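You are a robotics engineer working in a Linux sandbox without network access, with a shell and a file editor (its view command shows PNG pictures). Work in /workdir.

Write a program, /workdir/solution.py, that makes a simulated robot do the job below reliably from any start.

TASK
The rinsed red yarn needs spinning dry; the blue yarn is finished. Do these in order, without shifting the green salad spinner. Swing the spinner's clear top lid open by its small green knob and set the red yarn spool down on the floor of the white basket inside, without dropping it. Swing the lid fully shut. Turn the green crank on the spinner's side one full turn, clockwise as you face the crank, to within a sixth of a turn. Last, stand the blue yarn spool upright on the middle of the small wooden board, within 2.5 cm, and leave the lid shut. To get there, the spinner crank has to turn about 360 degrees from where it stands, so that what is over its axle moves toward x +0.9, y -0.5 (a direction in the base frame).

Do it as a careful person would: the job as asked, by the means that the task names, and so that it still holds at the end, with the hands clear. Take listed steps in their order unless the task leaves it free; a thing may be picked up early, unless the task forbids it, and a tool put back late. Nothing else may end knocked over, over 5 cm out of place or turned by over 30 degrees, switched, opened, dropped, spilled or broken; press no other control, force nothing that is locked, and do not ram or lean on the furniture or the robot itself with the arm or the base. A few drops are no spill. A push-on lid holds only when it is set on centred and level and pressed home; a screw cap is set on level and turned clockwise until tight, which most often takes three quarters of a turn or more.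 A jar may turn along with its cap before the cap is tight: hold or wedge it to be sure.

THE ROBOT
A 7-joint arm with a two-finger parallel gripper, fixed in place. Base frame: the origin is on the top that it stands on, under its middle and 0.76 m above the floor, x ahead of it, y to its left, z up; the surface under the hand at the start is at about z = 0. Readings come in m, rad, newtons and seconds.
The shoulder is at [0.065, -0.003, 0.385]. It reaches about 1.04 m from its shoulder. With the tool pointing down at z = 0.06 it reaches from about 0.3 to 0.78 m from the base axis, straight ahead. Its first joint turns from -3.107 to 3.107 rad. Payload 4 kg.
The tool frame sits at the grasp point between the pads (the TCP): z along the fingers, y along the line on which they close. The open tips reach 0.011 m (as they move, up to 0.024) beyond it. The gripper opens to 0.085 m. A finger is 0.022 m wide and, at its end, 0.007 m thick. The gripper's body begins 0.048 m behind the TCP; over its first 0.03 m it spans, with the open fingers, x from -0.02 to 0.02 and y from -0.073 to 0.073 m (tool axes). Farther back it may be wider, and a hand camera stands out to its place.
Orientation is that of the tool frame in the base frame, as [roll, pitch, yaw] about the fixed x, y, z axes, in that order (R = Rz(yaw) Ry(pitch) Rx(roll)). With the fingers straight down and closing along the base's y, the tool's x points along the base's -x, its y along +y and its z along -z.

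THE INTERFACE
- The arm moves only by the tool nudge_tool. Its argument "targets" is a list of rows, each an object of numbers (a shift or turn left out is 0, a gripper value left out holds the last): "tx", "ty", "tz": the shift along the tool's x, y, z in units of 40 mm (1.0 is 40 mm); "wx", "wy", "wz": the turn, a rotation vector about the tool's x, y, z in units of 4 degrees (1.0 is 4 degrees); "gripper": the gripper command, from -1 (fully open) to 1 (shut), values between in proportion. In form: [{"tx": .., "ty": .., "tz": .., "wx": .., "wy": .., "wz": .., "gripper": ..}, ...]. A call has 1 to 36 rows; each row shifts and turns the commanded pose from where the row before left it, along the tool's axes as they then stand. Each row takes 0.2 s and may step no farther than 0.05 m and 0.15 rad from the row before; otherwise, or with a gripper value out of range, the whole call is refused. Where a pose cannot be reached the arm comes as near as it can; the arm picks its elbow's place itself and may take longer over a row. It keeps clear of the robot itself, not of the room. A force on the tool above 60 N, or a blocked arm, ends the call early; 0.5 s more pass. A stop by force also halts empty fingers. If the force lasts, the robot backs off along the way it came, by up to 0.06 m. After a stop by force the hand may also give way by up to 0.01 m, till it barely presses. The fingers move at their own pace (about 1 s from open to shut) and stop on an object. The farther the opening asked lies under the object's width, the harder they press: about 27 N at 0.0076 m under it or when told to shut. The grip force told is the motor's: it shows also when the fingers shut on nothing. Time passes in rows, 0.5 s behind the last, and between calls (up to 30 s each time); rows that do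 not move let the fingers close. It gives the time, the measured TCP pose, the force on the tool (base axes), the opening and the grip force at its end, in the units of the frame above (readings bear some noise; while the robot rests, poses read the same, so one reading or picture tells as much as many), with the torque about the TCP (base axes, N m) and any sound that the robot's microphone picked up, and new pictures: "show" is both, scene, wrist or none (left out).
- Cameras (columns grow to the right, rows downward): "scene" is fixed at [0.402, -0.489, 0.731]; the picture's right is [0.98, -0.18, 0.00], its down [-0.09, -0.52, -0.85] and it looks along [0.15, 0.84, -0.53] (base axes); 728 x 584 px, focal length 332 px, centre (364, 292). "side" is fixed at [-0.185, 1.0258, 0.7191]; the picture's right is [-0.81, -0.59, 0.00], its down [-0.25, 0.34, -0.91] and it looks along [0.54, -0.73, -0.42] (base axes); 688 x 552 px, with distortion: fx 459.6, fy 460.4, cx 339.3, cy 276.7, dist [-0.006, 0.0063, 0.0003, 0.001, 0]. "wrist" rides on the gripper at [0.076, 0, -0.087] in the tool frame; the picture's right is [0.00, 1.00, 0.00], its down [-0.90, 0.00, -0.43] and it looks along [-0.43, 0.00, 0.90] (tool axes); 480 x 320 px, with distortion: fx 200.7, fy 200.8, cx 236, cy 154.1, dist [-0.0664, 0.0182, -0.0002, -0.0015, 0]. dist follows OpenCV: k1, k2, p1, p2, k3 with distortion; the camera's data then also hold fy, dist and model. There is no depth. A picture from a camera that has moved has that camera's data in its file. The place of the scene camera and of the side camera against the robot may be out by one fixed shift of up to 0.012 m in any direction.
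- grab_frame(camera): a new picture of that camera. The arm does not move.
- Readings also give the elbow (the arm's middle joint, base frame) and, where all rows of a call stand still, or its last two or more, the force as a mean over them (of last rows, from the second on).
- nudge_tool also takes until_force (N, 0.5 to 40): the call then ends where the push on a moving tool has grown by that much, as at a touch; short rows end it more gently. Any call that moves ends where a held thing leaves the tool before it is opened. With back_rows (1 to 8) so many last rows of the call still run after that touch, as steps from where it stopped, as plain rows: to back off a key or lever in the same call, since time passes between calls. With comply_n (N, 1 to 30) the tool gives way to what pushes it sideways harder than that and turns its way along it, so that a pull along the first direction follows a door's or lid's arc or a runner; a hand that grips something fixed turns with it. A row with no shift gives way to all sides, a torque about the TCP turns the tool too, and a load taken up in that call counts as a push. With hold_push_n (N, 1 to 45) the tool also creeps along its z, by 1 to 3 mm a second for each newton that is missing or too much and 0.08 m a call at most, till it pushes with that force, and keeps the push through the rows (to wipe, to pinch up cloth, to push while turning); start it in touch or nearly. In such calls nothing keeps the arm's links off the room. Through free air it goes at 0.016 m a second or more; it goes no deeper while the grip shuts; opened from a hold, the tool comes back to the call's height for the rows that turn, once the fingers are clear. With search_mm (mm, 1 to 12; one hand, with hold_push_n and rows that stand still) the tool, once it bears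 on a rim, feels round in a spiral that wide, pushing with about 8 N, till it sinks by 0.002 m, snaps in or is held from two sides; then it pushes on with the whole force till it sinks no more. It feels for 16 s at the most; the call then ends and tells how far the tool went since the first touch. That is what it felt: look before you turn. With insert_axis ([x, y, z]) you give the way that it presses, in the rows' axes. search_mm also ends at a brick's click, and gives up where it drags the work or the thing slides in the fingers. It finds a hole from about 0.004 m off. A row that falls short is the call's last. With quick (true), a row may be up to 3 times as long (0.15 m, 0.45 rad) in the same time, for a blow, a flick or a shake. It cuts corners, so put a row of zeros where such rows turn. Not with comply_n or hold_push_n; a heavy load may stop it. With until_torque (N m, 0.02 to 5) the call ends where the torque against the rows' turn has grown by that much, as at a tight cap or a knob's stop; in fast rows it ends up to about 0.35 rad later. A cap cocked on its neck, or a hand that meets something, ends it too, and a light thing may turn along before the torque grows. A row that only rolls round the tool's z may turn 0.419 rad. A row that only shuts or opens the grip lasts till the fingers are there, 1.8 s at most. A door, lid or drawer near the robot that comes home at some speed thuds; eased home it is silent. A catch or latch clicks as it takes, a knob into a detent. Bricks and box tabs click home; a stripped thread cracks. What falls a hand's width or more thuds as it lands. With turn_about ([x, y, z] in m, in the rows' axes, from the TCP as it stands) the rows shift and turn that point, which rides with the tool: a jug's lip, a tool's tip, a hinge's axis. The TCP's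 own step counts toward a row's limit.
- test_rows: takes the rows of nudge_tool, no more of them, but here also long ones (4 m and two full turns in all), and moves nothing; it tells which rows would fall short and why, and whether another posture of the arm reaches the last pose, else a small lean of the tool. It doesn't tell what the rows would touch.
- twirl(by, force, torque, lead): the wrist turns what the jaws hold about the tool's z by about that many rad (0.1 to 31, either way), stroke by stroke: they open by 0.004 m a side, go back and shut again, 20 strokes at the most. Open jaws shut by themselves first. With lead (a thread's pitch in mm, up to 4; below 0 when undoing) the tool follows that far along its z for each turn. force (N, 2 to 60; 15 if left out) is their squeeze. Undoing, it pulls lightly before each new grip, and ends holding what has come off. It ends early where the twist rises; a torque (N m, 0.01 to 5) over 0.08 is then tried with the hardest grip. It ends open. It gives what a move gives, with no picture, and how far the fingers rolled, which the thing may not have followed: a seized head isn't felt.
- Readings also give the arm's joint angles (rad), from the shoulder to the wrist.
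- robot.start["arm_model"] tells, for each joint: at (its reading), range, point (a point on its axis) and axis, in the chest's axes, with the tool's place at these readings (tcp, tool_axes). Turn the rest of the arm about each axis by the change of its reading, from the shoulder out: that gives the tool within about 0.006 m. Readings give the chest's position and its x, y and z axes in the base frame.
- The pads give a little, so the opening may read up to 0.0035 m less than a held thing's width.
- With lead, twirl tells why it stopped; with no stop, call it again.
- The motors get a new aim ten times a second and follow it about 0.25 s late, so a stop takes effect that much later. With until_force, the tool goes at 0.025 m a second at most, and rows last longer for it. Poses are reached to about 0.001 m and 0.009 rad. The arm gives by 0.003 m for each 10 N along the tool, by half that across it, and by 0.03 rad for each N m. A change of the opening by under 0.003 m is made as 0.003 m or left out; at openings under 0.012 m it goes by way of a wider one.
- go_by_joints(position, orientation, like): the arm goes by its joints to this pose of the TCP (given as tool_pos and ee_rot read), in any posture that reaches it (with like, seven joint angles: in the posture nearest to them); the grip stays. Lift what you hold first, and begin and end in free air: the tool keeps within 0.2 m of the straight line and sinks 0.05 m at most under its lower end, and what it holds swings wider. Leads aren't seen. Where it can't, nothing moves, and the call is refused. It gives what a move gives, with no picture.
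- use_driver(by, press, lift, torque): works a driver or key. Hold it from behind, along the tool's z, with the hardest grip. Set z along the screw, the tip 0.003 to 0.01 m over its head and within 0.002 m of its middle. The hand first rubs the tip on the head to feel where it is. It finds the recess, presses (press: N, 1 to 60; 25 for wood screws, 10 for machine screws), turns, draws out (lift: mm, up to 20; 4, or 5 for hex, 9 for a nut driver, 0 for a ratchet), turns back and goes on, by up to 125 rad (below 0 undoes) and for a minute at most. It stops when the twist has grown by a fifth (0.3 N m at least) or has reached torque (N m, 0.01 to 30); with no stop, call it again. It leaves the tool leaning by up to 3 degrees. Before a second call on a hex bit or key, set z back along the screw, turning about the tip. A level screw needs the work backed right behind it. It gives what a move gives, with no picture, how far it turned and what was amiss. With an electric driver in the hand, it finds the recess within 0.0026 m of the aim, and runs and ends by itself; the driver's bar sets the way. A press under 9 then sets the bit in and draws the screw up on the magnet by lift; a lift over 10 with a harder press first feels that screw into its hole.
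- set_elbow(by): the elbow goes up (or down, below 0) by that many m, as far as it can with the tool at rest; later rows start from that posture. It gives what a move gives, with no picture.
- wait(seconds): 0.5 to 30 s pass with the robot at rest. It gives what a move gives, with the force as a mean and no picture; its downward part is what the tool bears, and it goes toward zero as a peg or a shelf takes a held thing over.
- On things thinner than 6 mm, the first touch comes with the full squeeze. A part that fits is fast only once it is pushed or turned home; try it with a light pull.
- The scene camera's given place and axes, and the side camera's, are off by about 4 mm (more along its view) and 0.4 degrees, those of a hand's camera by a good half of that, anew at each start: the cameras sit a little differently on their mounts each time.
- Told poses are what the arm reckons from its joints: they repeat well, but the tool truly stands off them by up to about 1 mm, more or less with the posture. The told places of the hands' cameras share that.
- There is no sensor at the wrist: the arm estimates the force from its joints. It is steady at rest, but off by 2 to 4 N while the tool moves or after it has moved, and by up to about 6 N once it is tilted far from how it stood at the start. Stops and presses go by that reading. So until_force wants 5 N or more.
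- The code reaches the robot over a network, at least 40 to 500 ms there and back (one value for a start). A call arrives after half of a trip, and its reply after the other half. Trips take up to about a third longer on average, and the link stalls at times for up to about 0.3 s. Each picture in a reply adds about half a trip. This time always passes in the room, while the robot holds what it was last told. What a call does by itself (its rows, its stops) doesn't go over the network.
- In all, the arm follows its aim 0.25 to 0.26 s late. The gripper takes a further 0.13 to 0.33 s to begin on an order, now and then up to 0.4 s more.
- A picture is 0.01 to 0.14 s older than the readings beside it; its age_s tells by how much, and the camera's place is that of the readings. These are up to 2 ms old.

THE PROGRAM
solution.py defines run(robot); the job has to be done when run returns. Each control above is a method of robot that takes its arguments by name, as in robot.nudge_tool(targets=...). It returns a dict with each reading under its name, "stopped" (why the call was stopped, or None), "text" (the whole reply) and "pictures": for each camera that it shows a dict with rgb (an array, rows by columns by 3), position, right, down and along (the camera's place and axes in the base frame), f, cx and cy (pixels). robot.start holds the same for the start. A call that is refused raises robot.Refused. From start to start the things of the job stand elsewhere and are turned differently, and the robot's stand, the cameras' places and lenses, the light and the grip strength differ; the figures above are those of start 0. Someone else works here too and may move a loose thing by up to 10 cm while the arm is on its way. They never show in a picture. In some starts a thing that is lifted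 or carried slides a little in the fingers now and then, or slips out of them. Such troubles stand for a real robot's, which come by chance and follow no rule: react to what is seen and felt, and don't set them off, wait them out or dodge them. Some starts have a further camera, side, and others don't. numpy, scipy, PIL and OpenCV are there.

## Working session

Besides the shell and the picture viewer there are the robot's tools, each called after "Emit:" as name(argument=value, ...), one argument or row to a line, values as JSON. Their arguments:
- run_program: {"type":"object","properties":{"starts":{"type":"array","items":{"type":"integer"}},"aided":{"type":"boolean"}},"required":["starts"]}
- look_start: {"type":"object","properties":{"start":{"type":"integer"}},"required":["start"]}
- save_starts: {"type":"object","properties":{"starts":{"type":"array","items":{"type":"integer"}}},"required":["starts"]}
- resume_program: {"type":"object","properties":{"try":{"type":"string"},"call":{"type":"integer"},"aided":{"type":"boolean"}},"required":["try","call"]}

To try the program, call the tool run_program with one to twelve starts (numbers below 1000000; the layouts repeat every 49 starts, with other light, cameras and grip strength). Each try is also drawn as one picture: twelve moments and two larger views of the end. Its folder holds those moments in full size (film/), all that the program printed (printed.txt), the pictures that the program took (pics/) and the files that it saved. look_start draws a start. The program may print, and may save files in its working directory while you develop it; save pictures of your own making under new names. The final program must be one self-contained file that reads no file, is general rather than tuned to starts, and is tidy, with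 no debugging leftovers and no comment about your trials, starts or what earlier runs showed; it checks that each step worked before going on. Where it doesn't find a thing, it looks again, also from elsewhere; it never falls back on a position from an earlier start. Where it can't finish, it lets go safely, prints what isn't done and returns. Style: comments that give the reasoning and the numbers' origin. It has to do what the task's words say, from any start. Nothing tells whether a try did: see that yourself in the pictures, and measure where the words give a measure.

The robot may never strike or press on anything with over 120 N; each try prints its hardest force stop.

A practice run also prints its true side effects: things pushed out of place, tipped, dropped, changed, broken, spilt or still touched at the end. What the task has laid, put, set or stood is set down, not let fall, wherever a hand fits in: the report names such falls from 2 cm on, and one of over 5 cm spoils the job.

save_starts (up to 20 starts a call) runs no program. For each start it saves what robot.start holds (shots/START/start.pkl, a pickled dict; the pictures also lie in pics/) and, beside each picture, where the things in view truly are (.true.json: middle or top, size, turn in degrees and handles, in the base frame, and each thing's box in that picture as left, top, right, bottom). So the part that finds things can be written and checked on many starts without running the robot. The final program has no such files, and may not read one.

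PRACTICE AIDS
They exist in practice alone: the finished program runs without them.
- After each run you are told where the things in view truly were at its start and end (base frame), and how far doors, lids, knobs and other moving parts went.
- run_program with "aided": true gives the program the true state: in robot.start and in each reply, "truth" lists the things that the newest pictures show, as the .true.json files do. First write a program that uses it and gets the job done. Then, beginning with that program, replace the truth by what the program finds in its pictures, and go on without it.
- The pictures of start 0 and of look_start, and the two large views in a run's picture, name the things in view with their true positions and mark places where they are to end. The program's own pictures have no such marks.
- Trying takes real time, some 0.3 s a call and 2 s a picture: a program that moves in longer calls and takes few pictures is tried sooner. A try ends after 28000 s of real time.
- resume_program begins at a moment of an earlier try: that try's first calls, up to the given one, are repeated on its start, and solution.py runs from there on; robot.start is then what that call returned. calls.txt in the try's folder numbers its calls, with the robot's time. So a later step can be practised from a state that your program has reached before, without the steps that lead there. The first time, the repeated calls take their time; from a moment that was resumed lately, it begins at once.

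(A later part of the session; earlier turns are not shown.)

Emit:
run_program(
  starts=[1,2,3,4,5,7,8,12,13,14],
)

```text
start 1: the program ran to its end; ended at 473 s after 237 calls; force stops 0; side effects: none; picture: runs/036_start1/film.png
truly, at the start (base frame, m): spinner lid middle [0.352, 0.38, 0.246], turned to -0.0 degrees (shut 0.0, open 95.0); yarn spool middle [0.616, 0.24, 0.045], turned -138.0 degrees; spinner basket top [0.353, 0.377, 0.119], turned -161.0 degrees; spinner crank middle [0.188, 0.32, 0.045], turned to -0.0 degrees (shut 0.0, open 360.0); yarn spool middle [0.389, -0.023, 0.045], turned -66.0 degrees; breakfast board middle [0.808, -0.026, 0.006], turned 69.0 degrees
truly, at the end (base frame, m): spinner lid middle [0.353, 0.378, 0.246], turned to -0.0 degrees (shut 0.0, open 95.0); yarn spool middle [0.354, 0.378, 0.164], turned -28.0 degrees; spinner basket top [0.354, 0.375, 0.119], turned -161.0 degrees; spinner crank middle [0.189, 0.319, 0.045], turned to 360.0 degrees (shut 0.0, open 360.0); yarn spool middle [0.811, -0.026, 0.057], turned 164.0 degrees; breakfast board middle [0.808, -0.026, 0.006], turned 69.0 degrees
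truly, parts that move: spinner lid turns from 0 (shut) to 95 (open) degrees: -0 at the start, -0 to 91.9 on the way, -0 at the end; spinner crank turns from 0 (shut) to 360 (open) degrees: -0 at the start, -0 to 360.2 on the way, 360 at the end; spinner basket turns from 0 (shut) to 360 (open) degrees: -0 at the start, -0 to -0 on the way, -0 at the end; spinner basket turns from 0 (shut) to 360 (open) degrees: -0 at the start, -0 to 2161.1 on the way, 2160.2 at the end; spinner basket turns from 0 (shut) to 360 (open) degrees: -0 at the start, -0 to -0 on the way, -0 at the end; spinner basket turns from 0 (shut) to 360 (open) degrees: -0 at the start, -0 to -0 on the way, -0 at the end; spinner basket turns from 0 (shut) to 360 (open) degrees: -0 at the start, -0 to 674.8 on the way, 674.8 at the end; spinner basket turns from 0 (shut) to 360 (open) degrees: 0.8 at the start, 0.8 to 1 on the way, 1 at the end
Trying to set the red spool into the basket: the red spool has slipped out of the fingers.
All done.

start 2: the program ran to its end; ended at 491 s after 233 calls; force stops 0; side effects: none; picture: runs/036_start2/film.png
truly, at the start (base frame, m): spinner lid middle [0.463, 0.33, 0.246], turned to -0.0 degrees (shut 0.0, open 95.0); yarn spool middle [0.751, 0.036, 0.045], turned 35.0 degrees; spinner basket top [0.461, 0.328, 0.119], turned 126.0 degrees; spinner crank middle [0.358, 0.469, 0.045], turned to -0.0 degrees (shut 0.0, open 360.0); yarn spool middle [0.365, -0.078, 0.045], turned 34.0 degrees; breakfast board middle [0.653, -0.274, 0.006], turned 62.0 degrees
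truly, at the end (base frame, m): spinner lid middle [0.462, 0.329, 0.246], turned to -0.0 degrees (shut 0.0, open 95.0); yarn spool middle [0.458, 0.325, 0.164], turned -1.0 degrees; spinner basket top [0.46, 0.328, 0.119], turned 139.0 degrees; spinner crank middle [0.359, 0.47, 0.045], turned to 362.1 degrees (shut 0.0, open 360.0); yarn spool middle [0.654, -0.274, 0.057], turned 138.0 degrees; breakfast board middle [0.653, -0.274, 0.006], turned 62.0 degrees
truly, parts that move: spinner lid turns from 0 (shut) to 95 (open) degrees: -0 at the start, -0 to 91.6 on the way, -0 at the end; spinner crank turns from 0 (shut) to 360 (open) degrees: -0 at the start, -1.4 to 362.2 on the way, 362.1 at the end; spinner basket turns from 0 (shut) to 360 (open) degrees: -0 at the start, -0 to -0 on the way, -0 at the end; spinner basket turns from 0 (shut) to 360 (open) degrees: -0 at the start, -3.4 to -0 on the way, -3.4 at the end; spinner basket turns from 0 (shut) to 360 (open) degrees: -8.1 at the start, -8.1 to -8.1 on the way, -8.1 at the end; spinner basket turns from 0 (shut) to 360 (open) degrees: 321.5 at the start, 321.5 to 705.6 on the way, 705.6 at the end; spinner basket turns from 0 (shut) to 360 (open) degrees: 1030.1 at the start, 1030.1 to 1055.8 on the way, 1055.8 at the end; spinner basket turns from 0 (shut) to 360 (open) degrees: 1053 at the start, 1053 to 2173 on the way, 2172.7 at the end
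Trying to set the red spool into the basket: the red spool has slipped out of the fingers.
All done.

start 3: the program ran to its end; ended at 421 s after 217 calls; force stops 0; side effects: none; picture: runs/036_start3/film.png
truly, at the start (base frame, m): spinner lid middle [0.354, -0.113, 0.246], turned to -0.0 degrees (shut 0.0, open 95.0); yarn spool middle [0.505, 0.184, 0.045], turned 156.0 degrees; spinner basket top [0.351, -0.112, 0.119], turned 84.0 degrees; spinner crank middle [0.369, 0.061, 0.045], turned to -0.0 degrees (shut 0.0, open 360.0); yarn spool middle [0.692, 0.109, 0.045], turned 75.0 degrees; breakfast board middle [0.66, 0.44, 0.006], turned 89.0 degrees
truly, at the end (base frame, m): spinner lid middle [0.356, -0.113, 0.246], turned to -0.0 degrees (shut 0.0, open 95.0); yarn spool middle [0.354, -0.111, 0.164], turned -103.0 degrees; spinner basket top [0.353, -0.112, 0.119], turned 88.0 degrees; spinner crank middle [0.369, 0.061, 0.045], turned to 360.5 degrees (shut 0.0, open 360.0); yarn spool middle [0.66, 0.441, 0.057], turned 131.0 degrees; breakfast board middle [0.66, 0.44, 0.006], turned 89.0 degrees
truly, parts that move: spinner lid turns from 0 (shut) to 95 (open) degrees: -0 at the start, -0 to 92 on the way, -0 at the end; spinner crank turns from 0 (shut) to 360 (open) degrees: -0 at the start, -0 to 360.5 on the way, 360.5 at the end; spinner basket turns from 0 (shut) to 360 (open) degrees: -0 at the start, -0 to -0 on the way, -0 at the end; spinner basket turns from 0 (shut) to 360 (open) degrees: 0 at the start, 0 to 0 on the way, 0 at the end; spinner basket turns from 0 (shut) to 360 (open) degrees: -0 at the start, -0 to 0.6 on the way, 0.6 at the end; spinner basket turns from 0 (shut) to 360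 (open) degrees: -0 at the start, -0 to 2163 on the way, 2163 at the end; spinner basket turns from 0 (shut) to 360 (open) degrees: 0.6 at the start, 0.6 to 0.6 on the way, 0.6 at the end; spinner basket turns from 0 (shut) to 360 (open) degrees: 718.5 at the start, 718.5 to 718.5 on the way, 718.5 at the end
Trying to set the red spool into the basket: the red spool has slipped out of the fingers.
All done.

start 4: the program ran to its end; ended at 497 s after 248 calls; force stops 0; side effects: none; picture: runs/036_start4/film.png
truly, at the start (base frame, m): spinner lid middle [0.585, 0.172, 0.246], turned to -0.0 degrees (shut 0.0, open 95.0); yarn spool middle [0.786, 0.107, 0.045], turned 45.0 degrees; spinner basket top [0.583, 0.17, 0.119], turned 134.0 degrees; spinner crank middle [0.462, 0.295, 0.045], turned to -0.0 degrees (shut 0.0, open 360.0); yarn spool middle [0.657, -0.217, 0.045], turned -121.0 degrees; breakfast board middle [0.886, 0.039, 0.006], turned 123.0 degrees
truly, at the end (base frame, m): spinner lid middle [0.586, 0.173, 0.246], turned to -0.0 degrees (shut 0.0, open 95.0); yarn spool middle [0.586, 0.172, 0.164], turned -137.0 degrees; spinner crank middle [0.463, 0.297, 0.045], turned to 361.4 degrees (shut 0.0, open 360.0); yarn spool middle [0.885, 0.04, 0.057], turned -18.0 degrees; breakfast board middle [0.886, 0.039, 0.006], turned 123.0 degrees; spinner basket middle [0.584, 0.171, 0.146], turned to 2168.7 degrees (shut 0.0, open 360.0); salad spinner middle [0.581, 0.171, 0.125], turned 134.0 degrees
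truly, parts that move: spinner lid turns from 0 (shut) to 95 (open) degrees: -0 at the start, -0 to 92.4 on the way, -0 at the end; spinner crank turns from 0 (shut) to 360 (open) degrees: -0 at the start, -0.3 to 361.4 on the way, 361.4 at the end; spinner basket turns from 0 (shut) to 360 (open) degrees: -0 at the start, -1.6 to 2168.7 on the way, 2168.7 at the end; spinner basket turns from 0 (shut) to 360 (open) degrees: -0 at the start, -0.2 to 1081.6 on the way, 1081.6 at the end; spinner basket turns from 0 (shut) to 360 (open) degrees: 2168.7 at the start, 2168.7 to 2168.7 on the way, 2168.7 at the end
Trying to set the red spool into the basket: the red spool has slipped out of the fingers.
Trying to stand the blue spool on the board: the blue spool has slipped out of the fingers.
All done.

start 5: the program ran to its end; ended at 469 s after 235 calls; force stops 0; side effects: none; picture: runs/036_start5/film.png
truly, at the start (base frame, m): spinner lid middle [0.493, 0.268, 0.246], turned to -0.0 degrees (shut 0.0, open 95.0); yarn spool middle [0.745, 0.134, 0.045], turned -81.0 degrees; spinner basket top [0.494, 0.265, 0.119], turned -161.0 degrees; spinner crank middle [0.329, 0.209, 0.045], turned to -0.0 degrees (shut 0.0, open 360.0); yarn spool middle [0.515, -0.119, 0.045], turned -141.0 degrees; breakfast board middle [0.824, -0.101, 0.006], turned -28.0 degrees
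truly, at the end (base frame, m): spinner lid middle [0.492, 0.267, 0.246], turned to -0.0 degrees (shut 0.0, open 95.0); yarn spool middle [0.491, 0.257, 0.164], turned 88.0 degrees; spinner basket top [0.493, 0.264, 0.119], turned 151.0 degrees; spinner crank middle [0.33, 0.202, 0.045], turned to 352.1 degrees (shut 0.0, open 360.0); yarn spool middle [0.825, -0.098, 0.057], turned -4.0 degrees; breakfast board middle [0.824, -0.101, 0.006], turned -28.0 degrees
truly, parts that move: spinner lid turns from 0 (shut) to 95 (open) degrees: -0 at the start, -0 to 92.1 on the way, -0 at the end; spinner crank turns from 0 (shut) to 360 (open) degrees: -0 at the start, -0 to 352.1 on the way, 352.1 at the end; spinner basket turns from 0 (shut) to 360 (open) degrees: -0 at the start, -0 to -0 on the way, 0 at the end; spinner basket turns from 0 (shut) to 360 (open) degrees: -0 at the start, -0 to 1.3 on the way, 1.3 at the end; spinner basket turns from 0 (shut) to 360 (open) degrees: -0 at the start, -0 to -0 on the way, -0 at the end; spinner basket turns from 0 (shut) to 360 (open) degrees: -0 at the start, -0 to 2112.6 on the way, 2112.6 at the end; spinner basket turns from 0 (shut) to 360 (open) degrees: 1.3 at the start, 0.3 to 1373.8 on the way, 1373.6 at the end; spinner basket turns from 0 (shut) to 360 (open) degrees: 292.1 at the start, 292.1 to 312.8 on the way, 312.8 at the end
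Trying to stand the blue spool on the board: the blue spool has slipped out of the fingers.
All done.

start 7: the program ran to its end; ended at 512 s after 237 calls; force stops 0; side effects: none; picture: runs/036_start7/film.png
truly, at the start (base frame, m): spinner lid middle [0.443, 0.219, 0.246], turned to -0.0 degrees (shut 0.0, open 95.0); yarn spool middle [0.656, 0.099, 0.045], turned -69.0 degrees; spinner basket top [0.442, 0.221, 0.119], turned 31.0 degrees; spinner crank middle [0.591, 0.312, 0.045], turned to -0.0 degrees (shut 0.0, open 360.0); yarn spool middle [0.464, -0.181, 0.045], turned 124.0 degrees; breakfast board middle [0.735, -0.109, 0.006], turned -29.0 degrees
truly, at the end (base frame, m): spinner lid middle [0.442, 0.219, 0.246], turned to -0.0 degrees (shut 0.0, open 95.0); yarn spool middle [0.443, 0.221, 0.164], turned -6.0 degrees; spinner basket top [0.44, 0.222, 0.119], turned 41.0 degrees; spinner crank middle [0.591, 0.31, 0.045], turned to 361.6 degrees (shut 0.0, open 360.0); yarn spool middle [0.735, -0.113, 0.057], turned -3.0 degrees; breakfast board middle [0.736, -0.109, 0.006], turned -29.0 degrees
truly, parts that move: spinner lid turns from 0 (shut) to 95 (open) degrees: -0 at the start, -0 to 92.3 on the way, -0 at the end; spinner crank turns from 0 (shut) to 360 (open) degrees: -0 at the start, -0.1 to 361.7 on the way, 361.6 at the end; spinner basket turns from 0 (shut) to 360 (open) degrees: -0 at the start, -0 to 0.5 on the way, 0.3 at the end; spinner basket turns from 0 (shut) to 360 (open) degrees: 0 at the start, -0.8 to 2170 on the way, 2169.8 at the end; spinner basket turns from 0 (shut) to 360 (open) degrees: 359.5 at the start, 359.1 to 1440.4 on the way, 1440.4 at the end; spinner basket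 turns from 0 (shut) to 360 (open) degrees: 1440.9 at the start, 1440.9 to 1812 on the way, 1812 at the end
Trying to stand the blue spool on the board: the blue spool has slipped out of the fingers.
All done.

start 8: the program ran to its end; ended at 469 s after 232 calls; force stops 0; side effects: none; picture: runs/036_start8/film.png
truly, at the start (base frame, m): spinner lid middle [0.594, 0.347, 0.546], turned to -0.0 degrees (shut 0.0, open 95.0); yarn spool middle [0.833, 0.031, 0.345], turned -8.0 degrees; spinner crank middle [0.501, 0.199, 0.345], turned to -0.0 degrees (shut 0.0, open 360.0); yarn spool middle [0.573, -0.071, 0.345], turned 51.0 degrees; breakfast board middle [0.806, -0.17, 0.306], turned -34.0 degrees
truly, at the end (base frame, m): spinner lid middle [0.594, 0.345, 0.546], turned to -0.0 degrees (shut 0.0, open 95.0); yarn spool middle [0.611, 0.356, 0.464], turned 4.0 degrees; spinner crank middle [0.502, 0.197, 0.345], turned to 359.7 degrees (shut 0.0, open 360.0); yarn spool middle [0.807, -0.172, 0.357], turned 9.0 degrees; breakfast board middle [0.806, -0.17, 0.306], turned -34.0 degrees
truly, parts that move: spinner lid turns from 0 (shut) to 95 (open) degrees: -0 at the start, -0 to 93.3 on the way, -0 at the end; spinner crank turns from 0 (shut) to 360 (open) degrees: -0 at the start, -0 to 359.7 on the way, 359.7 at the end; spinner basket turns from 0 (shut) to 360 (open) degrees: -0 at the start, -0.1 to 2158.4 on the way, 2158.4 at the end; spinner basket turns from 0 (shut) to 360 (open) degrees: -0 at the start, -0 to -0 on the way, -0 at the end; spinner basket turns from 0 (shut) to 360 (open) degrees: 0.1 at the start, 0.1 to 0.1 on the way, 0.1 at the end; spinner basket turns from 0 (shut) to 360 (open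) degrees: 358.5 at the start, 356.9 to 358.5 on the way, 356.9 at the end; spinner basket turns from 0 (shut) to 360 (open) degrees: 715.2 at the start, 714.9 to 1800.6 on the way, 1800.6 at the end
Trying to stand the blue spool on the board: the blue spool has slipped out of the fingers.
All done.

start 12: the program ran to its end; ended at 548 s after 266 calls; force stops 0; side effects: none; picture: runs/036_start12/film.png
truly, at the start (base frame, m): spinner lid middle [0.449, 0.19, 0.246], turned to -0.0 degrees (shut 0.0, open 95.0); yarn spool middle [0.728, 0.011, 0.045], turned 27.0 degrees; spinner crank middle [0.623, 0.21, 0.045], turned to -0.0 degrees (shut 0.0, open 360.0); yarn spool middle [0.601, -0.151, 0.045], turned -151.0 degrees; breakfast board middle [0.885, -0.144, 0.006], turned 66.0 degrees; spinner basket middle [0.449, 0.193, 0.146], turned to -0.0 degrees (shut 0.0, open 360.0)
truly, at the end (base frame, m): spinner lid middle [0.45, 0.19, 0.246], turned to -0.0 degrees (shut 0.0, open 95.0); yarn spool middle [0.448, 0.212, 0.164], turned -46.0 degrees; spinner crank middle [0.624, 0.208, 0.045], turned to 360.1 degrees (shut 0.0, open 360.0); yarn spool middle [0.879, -0.138, 0.057], turned 41.0 degrees; breakfast board middle [0.885, -0.144, 0.006], turned 66.0 degrees
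truly, parts that move: spinner lid turns from 0 (shut) to 95 (open) degrees: -0 at the start, -0 to 92 on the way, -0 at the end; spinner crank turns from 0 (shut) to 360 (open) degrees: -0 at the start, -0.1 to 360.1 on the way, 360.1 at the end; spinner basket turns from 0 (shut) to 360 (open) degrees: -0 at the start, -0.5 to 2160.7 on the way, 2160.7 at the end; spinner basket turns from 0 (shut) to 360 (open) degrees: -0 at the start, -0 to 684 on the way, 684 at the end; spinner basket turns from 0 (shut) to 360 (open) degrees: 0 at the start, 0 to 0 on the way, 0 at the end; spinner basket turns from 0 (shut) to 360 (open) degrees: -0.5 at the start, -0.5 to -0.5 on the way, -0.5 at the end; spinner basket turns from 0 (shut) to 360 (open) degrees: 705 at the start, 705 to 2160.7 on the way, 2160.7 at the end
Trying to set the red spool into the basket: the red spool has slipped out of the fingers.
Trying to shut the lid: the arm stopped short (out of reach).
Trying to stand the blue spool on the board: the blue spool has slipped out of the fingers.
All done.

start 13: the program ran to its end; ended at 540 s after 261 calls; force stops 0; side effects: none; picture: runs/036_start13/film.png
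truly, at the start (base frame, m): spinner lid middle [0.672, 0.175, 0.246], turned to -0.0 degrees (shut 0.0, open 95.0); yarn spool middle [0.612, -0.083, 0.045], turned 161.0 degrees; spinner basket top [0.67, 0.173, 0.119], turned 131.0 degrees; spinner crank middle [0.555, 0.304, 0.045], turned to -0.0 degrees (shut 0.0, open 360.0); yarn spool middle [0.392, 0.066, 0.045], turned 48.0 degrees; breakfast board middle [0.363, -0.407, 0.006], turned -43.0 degrees
truly, at the end (base frame, m): 
truly, parts that move: spinner lid turns from 0 (shut) to 95 (open) degrees: -0 at the start, -0 to 92.9 on the way, -0 at the end; spinner crank turns from 0 (shut) to 360 (open) degrees: -0 at the start, -0 to 360.2 on the way, 360.2 at the end; spinner basket turns from 0 (shut) to 360 (open) degrees: -0 at the start, -0 to -0 on the way, -0 at the end; spinner basket turns from 0 (shut) to 360 (open) degrees: -0 at the start, -0 to 1.7 on the way, 1.7 at the end; spinner basket turns from 0 (shut) to 360 (open) degrees: -0 at the start, -0 to 2161.3 on the way, 2161.3 at the end; spinner basket turns from 0 (shut) to 360 (open) degrees: 1.7 at the start, 1.7 to 712.6 on the way, 712.6 at the end; spinner basket turns from 0 (shut) to 360 (open) degrees: 1770.4 at the start, 1770.4 to 1797.9 on the way, 1797.9 at the end; spinner basket turns from 0 (shut) to 360 (open) degrees: 2161.3 at the start, 2161.3 to 2161.3 on the way, 2161.3 at the end
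Trying to set the red spool into the basket: the red spool has slipped out of the fingers.
Trying to set the red spool into the basket: the red spool has slipped out of the fingers.
Trying to stand the blue spool on the board: the blue spool has slipped out of the fingers.
All done.

start 14: the program ran to its end; ended at 436 s after 224 calls; force stops 0; side effects: none; picture: runs/036_start14/film.png
truly, at the start (base frame, m): spinner lid middle [0.732, 0.342, 0.246], turned to -0.0 degrees (shut 0.0, open 95.0); yarn spool middle [0.604, 0.023, 0.045], turned -147.0 degrees; spinner basket top [0.733, 0.339, 0.119], turned -153.0 degrees; spinner crank middle [0.577, 0.261, 0.045], turned to -0.0 degrees (shut 0.0, open 360.0); yarn spool middle [0.351, 0.222, 0.045], turned 163.0 degrees; breakfast board middle [0.374, -0.133, 0.006], turned 30.0 degrees
truly, at the end (base frame, m): spinner lid middle [0.733, 0.34, 0.246], turned to -0.0 degrees (shut 0.0, open 95.0); yarn spool middle [0.729, 0.34, 0.164], turned 148.0 degrees; spinner basket top [0.734, 0.338, 0.119], turned -155.0 degrees; spinner crank middle [0.579, 0.258, 0.045], turned to 359.7 degrees (shut 0.0, open 360.0); yarn spool middle [0.378, -0.134, 0.057], turned 152.0 degrees; breakfast board middle [0.374, -0.133, 0.006], turned 30.0 degrees
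truly, parts that move: spinner lid turns from 0 (shut) to 95 (open) degrees: -0 at the start, -0 to 91.9 on the way, -0 at the end; spinner crank turns from 0 (shut) to 360 (open) degrees: -0 at the start, -0.3 to 359.7 on the way, 359.7 at the end; spinner basket turns from 0 (shut) to 360 (open) degrees: -0 at the start, -1.8 to -0 on the way, -1.7 at the end; spinner basket turns from 0 (shut) to 360 (open) degrees: -0 at the start, -0 to 2158.4 on the way, 2158.4 at the end; spinner basket turns from 0 (shut) to 360 (open) degrees: -1.7 at the start, -1.7 to 715.7 on the way, 712.4 at the end; spinner basket turns from 0 (shut) to 360 (open) degrees: 1044.3 at the start, 1044.3 to 2158.4 on the way, 2158.4 at the end; spinner basket turns from 0 (shut) to 360 (open) degrees: 1417.2 at the start, 1417.2 to 1442.2 on the way, 1442.2 at the end; spinner basket turns from 0 (shut) to 360 (open) degrees: 1777.5 at the start, 1777.5 to 1802.3 on the way, 1802.3 at the end
All done.
```

View /workdir/runs/036_start13/film.png

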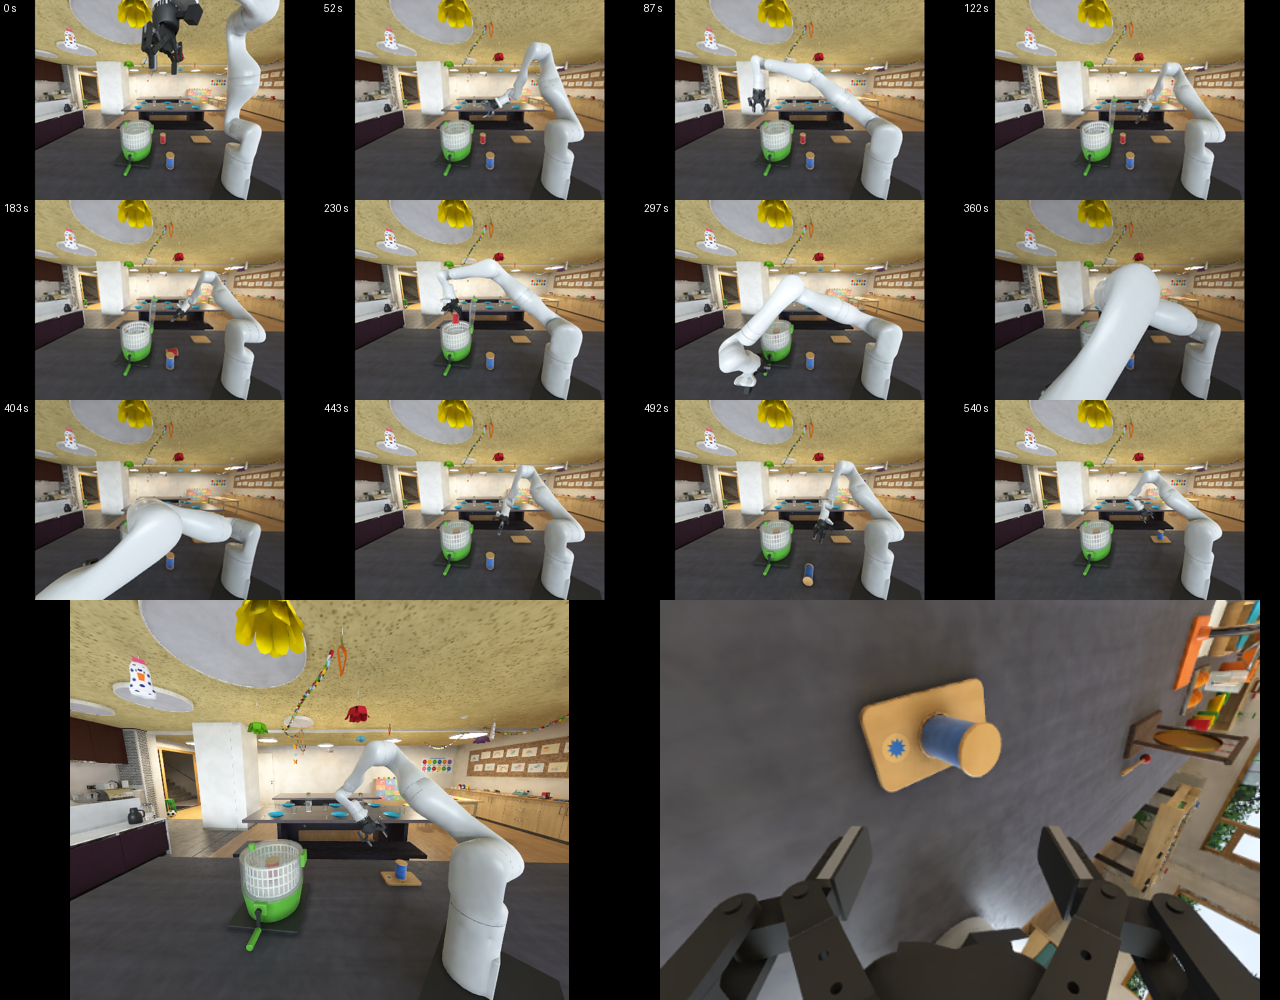

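```bash
cd /workdir && cat dev/spy.py; grep -n "" runs/036_start12/log.txt | sed -n 1,400p | cut -c1-220 | grep -n -i -B25 -A12 "stopped short\|False" | head -120
```

```text
import pickle, time
np.set_printoptions(precision=4,suppress=True,linewidth=200)
LOG=[None]
def log(*a): print(*a,file=LOG[0],flush=True)
class Spy:
    def __init__(s,robot):
        s.r=robot; s.start=robot.start; s.Refused=robot.Refused; s.n=0; s.arm=Arm(robot.start); s.shots=[]; s.tag='start'; LOG[0]=open('log.txt','w')
        s.note(robot.start,'start',{})
    def note(s,d,name,k):
        if 'tool_pos' not in d: d={**s.last,**d,'text':''}
        s.last={a:b for a,b in d.items() if a!='pictures'}
        q=np.array(d['joint angles']); want=None
        if 'like' in k: want=np.array(k['like'])
        if 'targets' in k and len(k['targets'])>1 and not d['stopped']:
            T=s.T; P=[]
            for r in k['targets']: T=T@twist(np.array([r.get(a,0) for a in Hand.ROW_KEYS])*Hand.ROW_UNITS); P.append(T)
            want=s.arm.follow(s.q,np.array(P))[-1]
        el=lambda q:place(s.arm.moves(q)[2],s.arm.points[3:4])[0]
        e=0 if want is None else norm(el(want)-el(q)); s.q=q; s.T=tool_pose(d)
        extra=[l for l in d['text'].split('\n') if l and l.split(':')[0] not in ('t','tool_pos','ee_rot','ft_force','wrist_torque','opening','finger_force','joint angles','elbow','chest position','chest axes','mean force') and not l.startswith('joints allow')]
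        fr=sys._getframe(); st=[]
        while fr:
            if type(fr.f_locals.get('self')).__name__=='Job': st.append(fr.f_code.co_name)
            fr=fr.f_back
        s.tag='/'.join(x for x in st[::-1] if '<' not in x)
        if name!='grab_frame': log(s.n,s.tag,name[:5],len(k.get('targets',[])),'t',d['t'],d['tool_pos'],'F',d['ft_force'],'op',d['opening'],d['finger_force'],'q',d['joint angles'],'elb %.3f'%e,d['stopped'] or '',extra or '')
        if d.get('pictures'): s.shots.append((s.n,s.tag,{**d,'pictures':{c:{a:b for a,b in p.items() if a!='rgb'} for c,p in d['pictures'].items()}}))
    def __getattr__(s,name):
        f=getattr(s.r,name)
        def call(**k):
            try: d=f(**k)
            except s.Refused as e: log('REFUSED',name,e); raise
            s.n+=1; s.note(d,name,k); return d
        return call
import sys
_fit=Eyes.fit
def fit(self,name,views,guess,spread,cameras=False):
    r=_fit(self,name,views,guess,spread,cameras); b=between(guess[0],r.pose)
    log('   fit',name,'OK' if confirmed(r) else 'NO',len(views),origin(r.pose),'yaw %.1f tilt %.0f'%(np.arctan2(r.pose[1,0],r.pose[0,0])/DEG,np.arccos(min(1,abs(r.pose[2,2])))/DEG),'d %.1f'%(1000*norm(b[:3])),
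        'lid %.1f crank %.1f'%(r.lid/DEG,r.crank/DEG) if name=='spinner' else '',' '.join('%s %d/%d'%(k[:2],r.met[k],r.due[k]) for k in r.met if k!='wall'),{k:(v*np.r_[[1000]*3,[1/DEG]*3]).round(1) for k,v in r.errors.items()} if cameras else '')
    return r
Eyes.fit=fit
_run=run
def run(robot):
    robot=Spy(robot); t0=time.process_time()
    try: _run(robot)
    finally:
        pickle.dump(robot.shots,open('shots.pkl','wb')); log('cpu',time.process_time()-t0)
```

```bash
cd /workdir && grep -n "swing_lid" runs/036_start12/log.txt | cut -c1-260 | sed -n 14,60p; grep -n REFUSED runs/036_start12/log.txt | cut -c1-300
```

```text
102:94 swing_lid/swing/approach/approach/travel go_by 0 t 222.6 [0.3743, 0.4907, 0.5637] F [-0.7, 1.3, 0.3] op 0.0505 0.0 q [0.686, 0.494, -0.311, 0.81, -0.152, 1.552, -1.152] elb 0.002  
103:95 swing_lid/swing/approach/approach/travel go_by 0 t 226.8 [0.3327, 0.4638, 0.4613] F [0.8, 0.7, -0.1] op 0.0505 0.1 q [0.969, 0.585, -0.346, 0.918, 0.344, 1.684, -2.328] elb 0.004  
104:96 swing_lid/swing/approach/approach/travel go_by 0 t 228.3 [0.4139, 0.387, 0.5141] F [0.4, 1.2, -1.7] op 0.0505 0.2 q [0.958, 0.586, -0.225, 0.791, 0.522, 1.866, -2.513] elb 0.004  
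108:100 swing_lid/swing nudge 5 t 232.5 [0.4253, 0.3785, 0.4769] F [0.1, 1.0, -1.3] op 0.0505 0.0 q [0.915, 0.576, -0.253, 0.937, 0.532, 1.751, -2.555] elb 0.002  
109:101 swing_lid/swing nudge 1 t 234.5 [0.4255, 0.3781, 0.4779] F [2.2, 2.2, -0.4] op 0.0257 31.4 q [0.913, 0.572, -0.251, 0.942, 0.532, 1.745, -2.557] elb 0.000  
110:102 swing_lid/swing nudge 28 t 240.8 [0.4517, 0.0936, 0.2877] F [2.3, 0.6, 7.7] op 0.0257 30.6 q [-0.557, 0.841, -0.016, 2.053, -1.168, 1.414, -0.209] elb 0.003  ['heard: thud']
111:103 swing_lid/swing nudge 12 t 243.9 [0.4517, 0.0923, 0.2864] F [1.6, -1.4, 35.3] op 0.0257 31.0 q [-0.579, 0.911, -0.035, 2.025, -1.161, 1.464, -0.188] elb 0.005  
112:104 swing_lid/swing nudge 1 t 245.8 [0.4517, 0.0923, 0.2862] F [0.4, 2.4, -0.4] op 0.0495 0.1 q [-0.583, 0.915, -0.037, 2.023, -1.161, 1.466, -0.187] elb 0.000  
113:105 swing_lid/swing nudge 3 t 247.1 [0.4435, 0.0524, 0.278] F [-1.1, 1.1, -2.1] op 0.0502 0.1 q [-0.641, 0.915, 0.01, 1.983, -1.082, 1.499, -0.209] elb 0.004  
114:106 swing_lid/swing/approach/approach/travel go_by 0 t 250.0 [0.4362, -0.0286, 0.2823] F [-1.1, 2.2, 0.3] op 0.0502 0.0 q [-0.433, 0.733, 0.241, 1.667, -0.724, 1.581, -0.644] elb 0.001  
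115:107 swing_lid/swing/approach/approach/travel go_by 0 t 252.1 [0.4502, -0.1454, 0.3694] F [-0.4, 1.9, -1.2] op 0.0502 0.0 q [-0.218, 0.553, 0.476, 1.347, -0.37, 1.67, -1.079] elb 0.000  
116:108 swing_lid/swing/approach/approach/travel go_by 0 t 254.8 [0.5511, 0.0561, 0.452] F [-0.7, -0.3, 0.0] op 0.0495 0.0 q [0.349, 0.539, 0.194, 1.021, 0.138, 1.707, -1.672] elb 0.003  
117:109 swing_lid/swing/approach/approach/travel go_by 0 t 257.5 [0.5157, 0.3467, 0.6067] F [1.5, 0.2, -2.8] op 0.0495 0.0 q [0.904, 0.527, -0.112, 0.679, 0.654, 1.752, -2.285] elb 0.004  
118:110 swing_lid/swing/approach/approach/travel go_by 0 t 259.2 [0.4128, 0.3881, 0.5132] F [1.5, 0.2, -2.0] op 0.0502 0.1 q [0.935, 0.586, -0.309, 0.813, 0.585, 1.862, -2.553] elb 0.002  
123:114 swing_lid/swing/approach/approach/travel go_by 0 t 263.9 [0.4451, 0.3082, 0.4511] F [1.1, 1.4, -0.3] op 0.0502 0.0 q [0.702, 0.473, -0.22, 1.14, 0.34, 1.602, -2.393] elb 0.002  
124:115 swing_lid/swing/approach/approach/travel go_by 0 t 265.6 [0.4454, 0.2243, 0.3916] F [-1.1, 1.5, 1.8] op 0.0502 0.1 q [0.487, 0.363, -0.103, 1.459, 0.087, 1.344, -2.229] elb 0.001  
125:116 swing_lid/swing/approach/approach/travel go_by 0 t 267.3 [0.4531, 0.1024, 0.3205] F [-0.4, 2.1, 0.6] op 0.0502 0.1 q [0.3, 0.319, 0.068, 1.765, -0.028, 1.059, -2.164] elb 0.002  
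129:120 swing_lid/swing nudge 6 t 271.5 [0.4528, 0.1043, 0.28] F [-0.3, -0.2, 1.2] op 0.0495 0.1 q [0.311, 0.37, 0.068, 1.84, -0.026, 0.929, -2.164] elb 0.002  
130:121 swing_lid/swing nudge 1 t 273.7 [0.454, 0.1042, 0.2805] F [0.2, -0.3, 1.1] op 0.0261 31.1 q [0.311, 0.372, 0.07, 1.836, -0.026, 0.93, -2.162] elb 0.000  
131:122 swing_lid/swing nudge 28 t 280.0 [0.454, 0.1041, 0.2805] F [-0.2, 0.3, 0.4] op 0.0261 31.4 q [0.309, 0.372, 0.07, 1.834, -0.026, 0.932, -2.162] elb 0.001  
132:123 swing_lid/swing nudge 1 t 280.9 [0.454, 0.1041, 0.2805] F [0.1, -0.2, 1.4] op 0.0261 31.8 q [0.309, 0.372, 0.07, 1.836, -0.026, 0.932, -2.164] elb 0.000  
133:124 swing_lid/swing nudge 1 t 282.3 [0.454, 0.1042, 0.2805] F [-0.5, 0.3, 0.2] op 0.0505 0.0 q [0.309, 0.372, 0.07, 1.836, -0.026, 0.932, -2.162] elb 0.000  
134:125 swing_lid/swing nudge 3 t 283.6 [0.4533, 0.104, 0.321] F [0.1, 0.2, -1.7] op 0.0505 0.2 q [0.316, 0.316, 0.075, 1.768, -0.023, 1.054, -2.168] elb 0.001  
```

```bash
cd /workdir && sed -n 84,130p runs/036_start12/log.txt | cut -c1-250; ls runs/036_start12/pics | tr '\n' ' '
```

```text
78 load_red/deliver/put/approach/approach/travel go_by 0 t 186.8 [0.5972, 0.1536, 0.3777] F [2.7, 1.3, -2.4] op 0.0584 31.1 q [-0.024, 0.473, 0.119, 1.627, -0.948, 1.07, 1.888] elb 0.008  
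79 load_red/deliver/put/approach/approach/travel go_by 0 t 188.5 [0.4442, 0.2094, 0.3483] F [0.3, 0.1, -1.0] op 0.0584 31.9 q [0.161, 0.4, 0.096, 1.737, -0.672, 1.22, 2.065] elb 0.002  
   fit red spool OK 3 [0.4452 0.2095 0.3152] yaw -75.3 tilt 4 d 1.2  to 62/65 fo 5/8 ya 33/36 
   fit spinner OK 3 [ 0.4457  0.1921 -0.0003] yaw 5.4 tilt 0 d 0.1 lid 94.5 crank -1.0 bo 72/72 hi 42/72 ge 15/29 kn 2/4 ha 32/33 
   fit board OK 3 [ 0.8845 -0.1409 -0.0003] yaw 156.2 tilt 0 d 5.6  bo 135/135 
   fit blue spool OK 3 [ 0.6009 -0.1505  0.0447] yaw -110.9 tilt 0 d 2.6  to 43/45 fo 10/14 ya 49/50 
83 load_red/deliver/put nudge 14 t 196.4 [0.444, 0.2147, 0.2242] F [-0.8, 1.0, -0.1] op 0.0584 31.3 q [0.155, 0.613, 0.054, 1.855, -0.757, 0.96, 2.239] elb 0.001  
84 load_red/deliver/put nudge 19 t 200.4 [0.4452, 0.2148, 0.1995] F [-1.5, 0.3, 1.6] op 0.0584 31.3 q [0.143, 0.667, 0.035, 1.862, -0.775, 0.915, 2.274] elb 0.000 stopped in row 16: the force on the tool changed by as much as was asked; the commanded
85 load_red/deliver/put/release nudge 1 t 201.9 [0.4453, 0.2147, 0.1994] F [-1.4, 0.5, 0.8] op 0.0851 0.0 q [0.143, 0.667, 0.035, 1.862, -0.775, 0.915, 2.276] elb 0.000  
86 load_red/deliver/put nudge 7 t 204.0 [0.4621, 0.1623, 0.284] F [-0.8, 1.9, -2.0] op 0.0851 0.0 q [0.058, 0.536, 0.084, 1.74, -0.644, 1.169, 2.178] elb 0.003  
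   fit spinner OK 3 [ 0.4456  0.1924 -0.0003] yaw 5.3 tilt 0 d 0.3 lid 95.7 crank -1.3 bo 72/72 hi 31/59 ge 15/29 kn 5/6 ha 32/33 
   fit board OK 3 [ 0.8845 -0.141  -0.0003] yaw 156.2 tilt 0 d 5.6  bo 135/135 
   fit red spool OK 3 [0.4441 0.2121 0.1637] yaw -75.4 tilt 0 d 2.1  to 81/93 fo 2/2 ya 10/10 
   fit blue spool OK 3 [ 0.6008 -0.1507  0.0447] yaw -110.9 tilt 0 d 2.4  to 43/45 fo 13/15 ya 48/50 
90 swing_lid/swing nudge 1 t 207.6 [0.4621, 0.1628, 0.2835] F [-0.6, 1.7, -2.0] op 0.0505 0.1 q [0.058, 0.538, 0.084, 1.74, -0.644, 1.169, 2.178] elb 0.000  
91 swing_lid/swing/approach/approach/travel go_by 0 t 210.2 [0.4759, 0.148, 0.3837] F [-0.4, 0.4, 0.0] op 0.0505 0.1 q [0.103, 0.389, 0.047, 1.525, -0.415, 1.361, 2.239] elb 0.001  
92 swing_lid/swing/approach/approach/travel go_by 0 t 214.3 [0.519, 0.3311, 0.5426] F [-0.3, -0.9, -0.4] op 0.0505 0.1 q [0.276, 0.394, -0.079, 1.112, -0.545, 1.398, 1.134] elb 0.005  
93 swing_lid/swing/approach/approach/travel go_by 0 t 218.4 [0.4349, 0.4789, 0.7447] F [1.7, 0.5, -0.4] op 0.0505 0.0 q [0.407, 0.405, -0.276, 0.693, -0.642, 1.424, 0.017] elb 0.001  
94 swing_lid/swing/approach/approach/travel go_by 0 t 222.6 [0.3743, 0.4907, 0.5637] F [-0.7, 1.3, 0.3] op 0.0505 0.0 q [0.686, 0.494, -0.311, 0.81, -0.152, 1.552, -1.152] elb 0.002  
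95 swing_lid/swing/approach/approach/travel go_by 0 t 226.8 [0.3327, 0.4638, 0.4613] F [0.8, 0.7, -0.1] op 0.0505 0.1 q [0.969, 0.585, -0.346, 0.918, 0.344, 1.684, -2.328] elb 0.004  
96 swing_lid/swing/approach/approach/travel go_by 0 t 228.3 [0.4139, 0.387, 0.5141] F [0.4, 1.2, -1.7] op 0.0505 0.2 q [0.958, 0.586, -0.225, 0.791, 0.522, 1.866, -2.513] elb 0.004  
   fit spinner OK 3 [ 0.4457  0.1915 -0.0003] yaw 5.2 tilt 0 d 0.9 lid 96.3 crank -2.1 bo 72/72 hi 39/68 ge 15/28 kn 16/38 ha 35/36 
   fit board OK 3 [ 0.8845 -0.141  -0.0003] yaw 156.2 tilt 0 d 5.5  bo 135/135 
   fit blue spool OK 3 [ 0.6008 -0.1506  0.0447] yaw -110.9 tilt 0 d 2.5  to 43/45 fo 11/14 ya 49/50 
100 swing_lid/swing nudge 5 t 232.5 [0.4253, 0.3785, 0.4769] F [0.1, 1.0, -1.3] op 0.0505 0.0 q [0.915, 0.576, -0.253, 0.937, 0.532, 1.751, -2.555] elb 0.002  
101 swing_lid/swing nudge 1 t 234.5 [0.4255, 0.3781, 0.4779] F [2.2, 2.2, -0.4] op 0.0257 31.4 q [0.913, 0.572, -0.251, 0.942, 0.532, 1.745, -2.557] elb 0.000  
102 swing_lid/swing nudge 28 t 240.8 [0.4517, 0.0936, 0.2877] F [2.3, 0.6, 7.7] op 0.0257 30.6 q [-0.557, 0.841, -0.016, 2.053, -1.168, 1.414, -0.209] elb 0.003  ['heard: thud']
103 swing_lid/swing nudge 12 t 243.9 [0.4517, 0.0923, 0.2864] F [1.6, -1.4, 35.3] op 0.0257 31.0 q [-0.579, 0.911, -0.035, 2.025, -1.161, 1.464, -0.188] elb 0.005  
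104 swing_lid/swing nudge 1 t 245.8 [0.4517, 0.0923, 0.2862] F [0.4, 2.4, -0.4] op 0.0495 0.1 q [-0.583, 0.915, -0.037, 2.023, -1.161, 1.466, -0.187] elb 0.000  
105 swing_lid/swing nudge 3 t 247.1 [0.4435, 0.0524, 0.278] F [-1.1, 1.1, -2.1] op 0.0502 0.1 q [-0.641, 0.915, 0.01, 1.983, -1.082, 1.499, -0.209] elb 0.004  
106 swing_lid/swing/approach/approach/travel go_by 0 t 250.0 [0.4362, -0.0286, 0.2823] F [-1.1, 2.2, 0.3] op 0.0502 0.0 q [-0.433, 0.733, 0.241, 1.667, -0.724, 1.581, -0.644] elb 0.001  
107 swing_lid/swing/approach/approach/travel go_by 0 t 252.1 [0.4502, -0.1454, 0.3694] F [-0.4, 1.9, -1.2] op 0.0502 0.0 q [-0.218, 0.553, 0.476, 1.347, -0.37, 1.67, -1.079] elb 0.000  
108 swing_lid/swing/approach/approach/travel go_by 0 t 254.8 [0.5511, 0.0561, 0.452] F [-0.7, -0.3, 0.0] op 0.0495 0.0 q [0.349, 0.539, 0.194, 1.021, 0.138, 1.707, -1.672] elb 0.003  
109 swing_lid/swing/approach/approach/travel go_by 0 t 257.5 [0.5157, 0.3467, 0.6067] F [1.5, 0.2, -2.8] op 0.0495 0.0 q [0.904, 0.527, -0.112, 0.679, 0.654, 1.752, -2.285] elb 0.004  
110 swing_lid/swing/approach/approach/travel go_by 0 t 259.2 [0.4128, 0.3881, 0.5132] F [1.5, 0.2, -2.0] op 0.0502 0.1 q [0.935, 0.586, -0.309, 0.813, 0.585, 1.862, -2.553] elb 0.002  
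   fit spinner NO 3 [ 0.4447  0.1918 -0.0003] yaw 5.4 tilt 0 d 1.0 lid 96.3 crank -1.4 bo 73/73 hi 44/71 ge 14/28 kn 0/31 ha 35/36 
   fit spinner OK 3 [ 0.4448  0.1919 -0.0003] yaw 5.4 tilt 0 d 1.0 lid -0.0 crank -1.3 bo 73/73 hi 44/46 ge 14/28 kn 25/25 ha 35/36 
   fit board OK 3 [ 0.8845 -0.141  -0.0003] yaw 156.2 tilt 0 d 5.5  bo 135/135 
   fit blue spool OK 3 [ 0.6008 -0.1505  0.0447] yaw -110.9 tilt 0 d 2.6  to 43/45 fo 10/13 ya 50/50 
114 swing_lid/swing/approach/approach/travel go_by 0 t 263.9 [0.4451, 0.3082, 0.4511] F [1.1, 1.4, -0.3] op 0.0502 0.0 q [0.702, 0.473, -0.22, 1.14, 0.34, 1.602, -2.393] elb 0.002  
115 swing_lid/swing/approach/approach/travel go_by 0 t 265.6 [0.4454, 0.2243, 0.3916] F [-1.1, 1.5, 1.8] op 0.0502 0.1 q [0.487, 0.363, -0.103, 1.459, 0.087, 1.344, -2.229] elb 0.001  
116 swing_lid/swing/approach/approach/travel go_by 0 t 267.3 [0.4531, 0.1024, 0.3205] F [-0.4, 2.1, 0.6] op 0.0502 0.1 q [0.3, 0.319, 0.068, 1.765, -0.028, 1.059, -2.164] elb 0.002  
   fit spinner OK 3 [ 0.4446  0.193  -0.0003] yaw 5.7 tilt 0 d 1.1 lid -0.0 crank 0.1 bo 72/72 hi 17/20 ge 16/29 kn 64/64 ha 32/33 
   fit board OK 3 [ 0.885  -0.1447 -0.0003] yaw 156.3 tilt 0 d 2.0  bo 159/161 
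   fit blue spool OK 3 [ 0.5987 -0.1538  0.0447] yaw -110.9 tilt 0 d 1.8  to 43/45 fo 14/20 ya 58/64 
120 swing_lid/swing nudge 6 t 271.5 [0.4528, 0.1043, 0.28] F [-0.3, -0.2, 1.2] op 0.0495 0.1 q [0.311, 0.37, 0.068, 1.84, -0.026, 0.929, -2.164] elb 0.002  
121 swing_lid/swing nudge 1 t 273.7 [0.454, 0.1042, 0.2805] F [0.2, -0.3, 1.1] op 0.0261 31.1 q [0.311, 0.372, 0.07, 1.836, -0.026, 0.93, -2.162] elb 0.000  
000_scene.json 000_scene.png 000_side.json 000_side.png 000_wrist.json 000_wrist.png 001_scene.json 001_scene.png 002_wrist.json 002_wrist.png 003_side.json 003_side.png 008_scene.json 008_scene.png 009_wrist.json 009_wrist.png 010_side.json 010_side.png 015_scene.json 015_scene.png 016_wrist.json 016_wrist.png 017_side.json 017_side.png 023_scene.json 023_scene.png 024_wrist.json 024_wrist.png 025_side.json 025_side.png 034_scene.json 034_scene.png 035_wrist.json 035_wrist.png 036_side.json 036_side.png 042_scene.json 042_scene.png 043_wrist.json 043_wrist.png 044_side.json 044_side.png 054_scene.json 054_scene.png 055_wrist.json 055_wrist.png 056_side.json 056_side.png 061_scene.json 061_scene.png 062_wrist.json 062_wrist.png 063_side.json 063_side.png 067_scene.json 067_scene.png 068_wrist.json 068_wrist.png 069_side.json 069_side.png 080_scene.json 080_scene.png 081_wrist.json 081_wrist.png 082_side.json 082_side.png 088_scene.json 088_scene.png 089_wrist.json 089_wrist.png 090_side.json 090_side.png 099_scene.json 099_scene.png 100_wrist.json 100_wrist.png 101_side.json 101_side.png 107_scene.json 107_scene.png 108_wrist.json 108_wrist.png 109_side.json 109_side.png 118_scene.json 118_scene.png 119_wrist.json 119_wrist.png 120_side.json 120_side.png 134_scene.json 134_scene.png 135_wrist.json 135_wrist.png 136_side.json 136_side.png 140_scene.json 140_scene.png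 141_wrist.json 141_wrist.png 142_side.json 142_side.png 150_scene.json 150_scene.png 151_wrist.json 151_wrist.png 152_side.json 152_side.png 157_scene.json 157_scene.png 158_wrist.json 158_wrist.png 159_side.json 159_side.png 170_scene.json 170_scene.png 171_wrist.json 171_wrist.png 172_side.json 172_side.png 183_scene.json 183_scene.png 184_wrist.json 184_wrist.png 185_side.json 185_side.png 197_scene.json 197_scene.png 198_wrist.json 198_wrist.png 199_side.json 199_side.png 211_scene.json 211_scene.png 212_wrist.json 212_wrist.png 213_side.json 213_side.png 225_scene.json 225_scene.png 226_wrist.json 226_wrist.png 227_side.json 227_side.png 234_scene.json 234_scene.png 235_wrist.json 235_wrist.png 236_side.json 236_side.png 239_scene.json 239_scene.png 240_wrist.json 240_wrist.png 241_side.json 241_side.png 243_scene.json 243_scene.png 244_wrist.json 244_wrist.png 245_side.json 245_side.png 249_scene.json 249_scene.png 250_wrist.json 250_wrist.png 251_side.json 251_side.png 263_scene.json 263_scene.png 264_wrist.json 264_wrist.png 265_side.json 265_side.png 267_scene.json 267_scene.png 268_wrist.json 268_wrist.png 269_side.json 269_side.png 275_scene.json 275_scene.png 276_wrist.json 276_wrist.png 277_side.json 277_side.png 284_scene.json 284_scene.png 285_wrist.json 285_wrist.png 286_side.json 286_side.png 294_scene.json 294_scene.png 295_wrist.json 295_wrist.png 296_side.json 296_side.png 
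```

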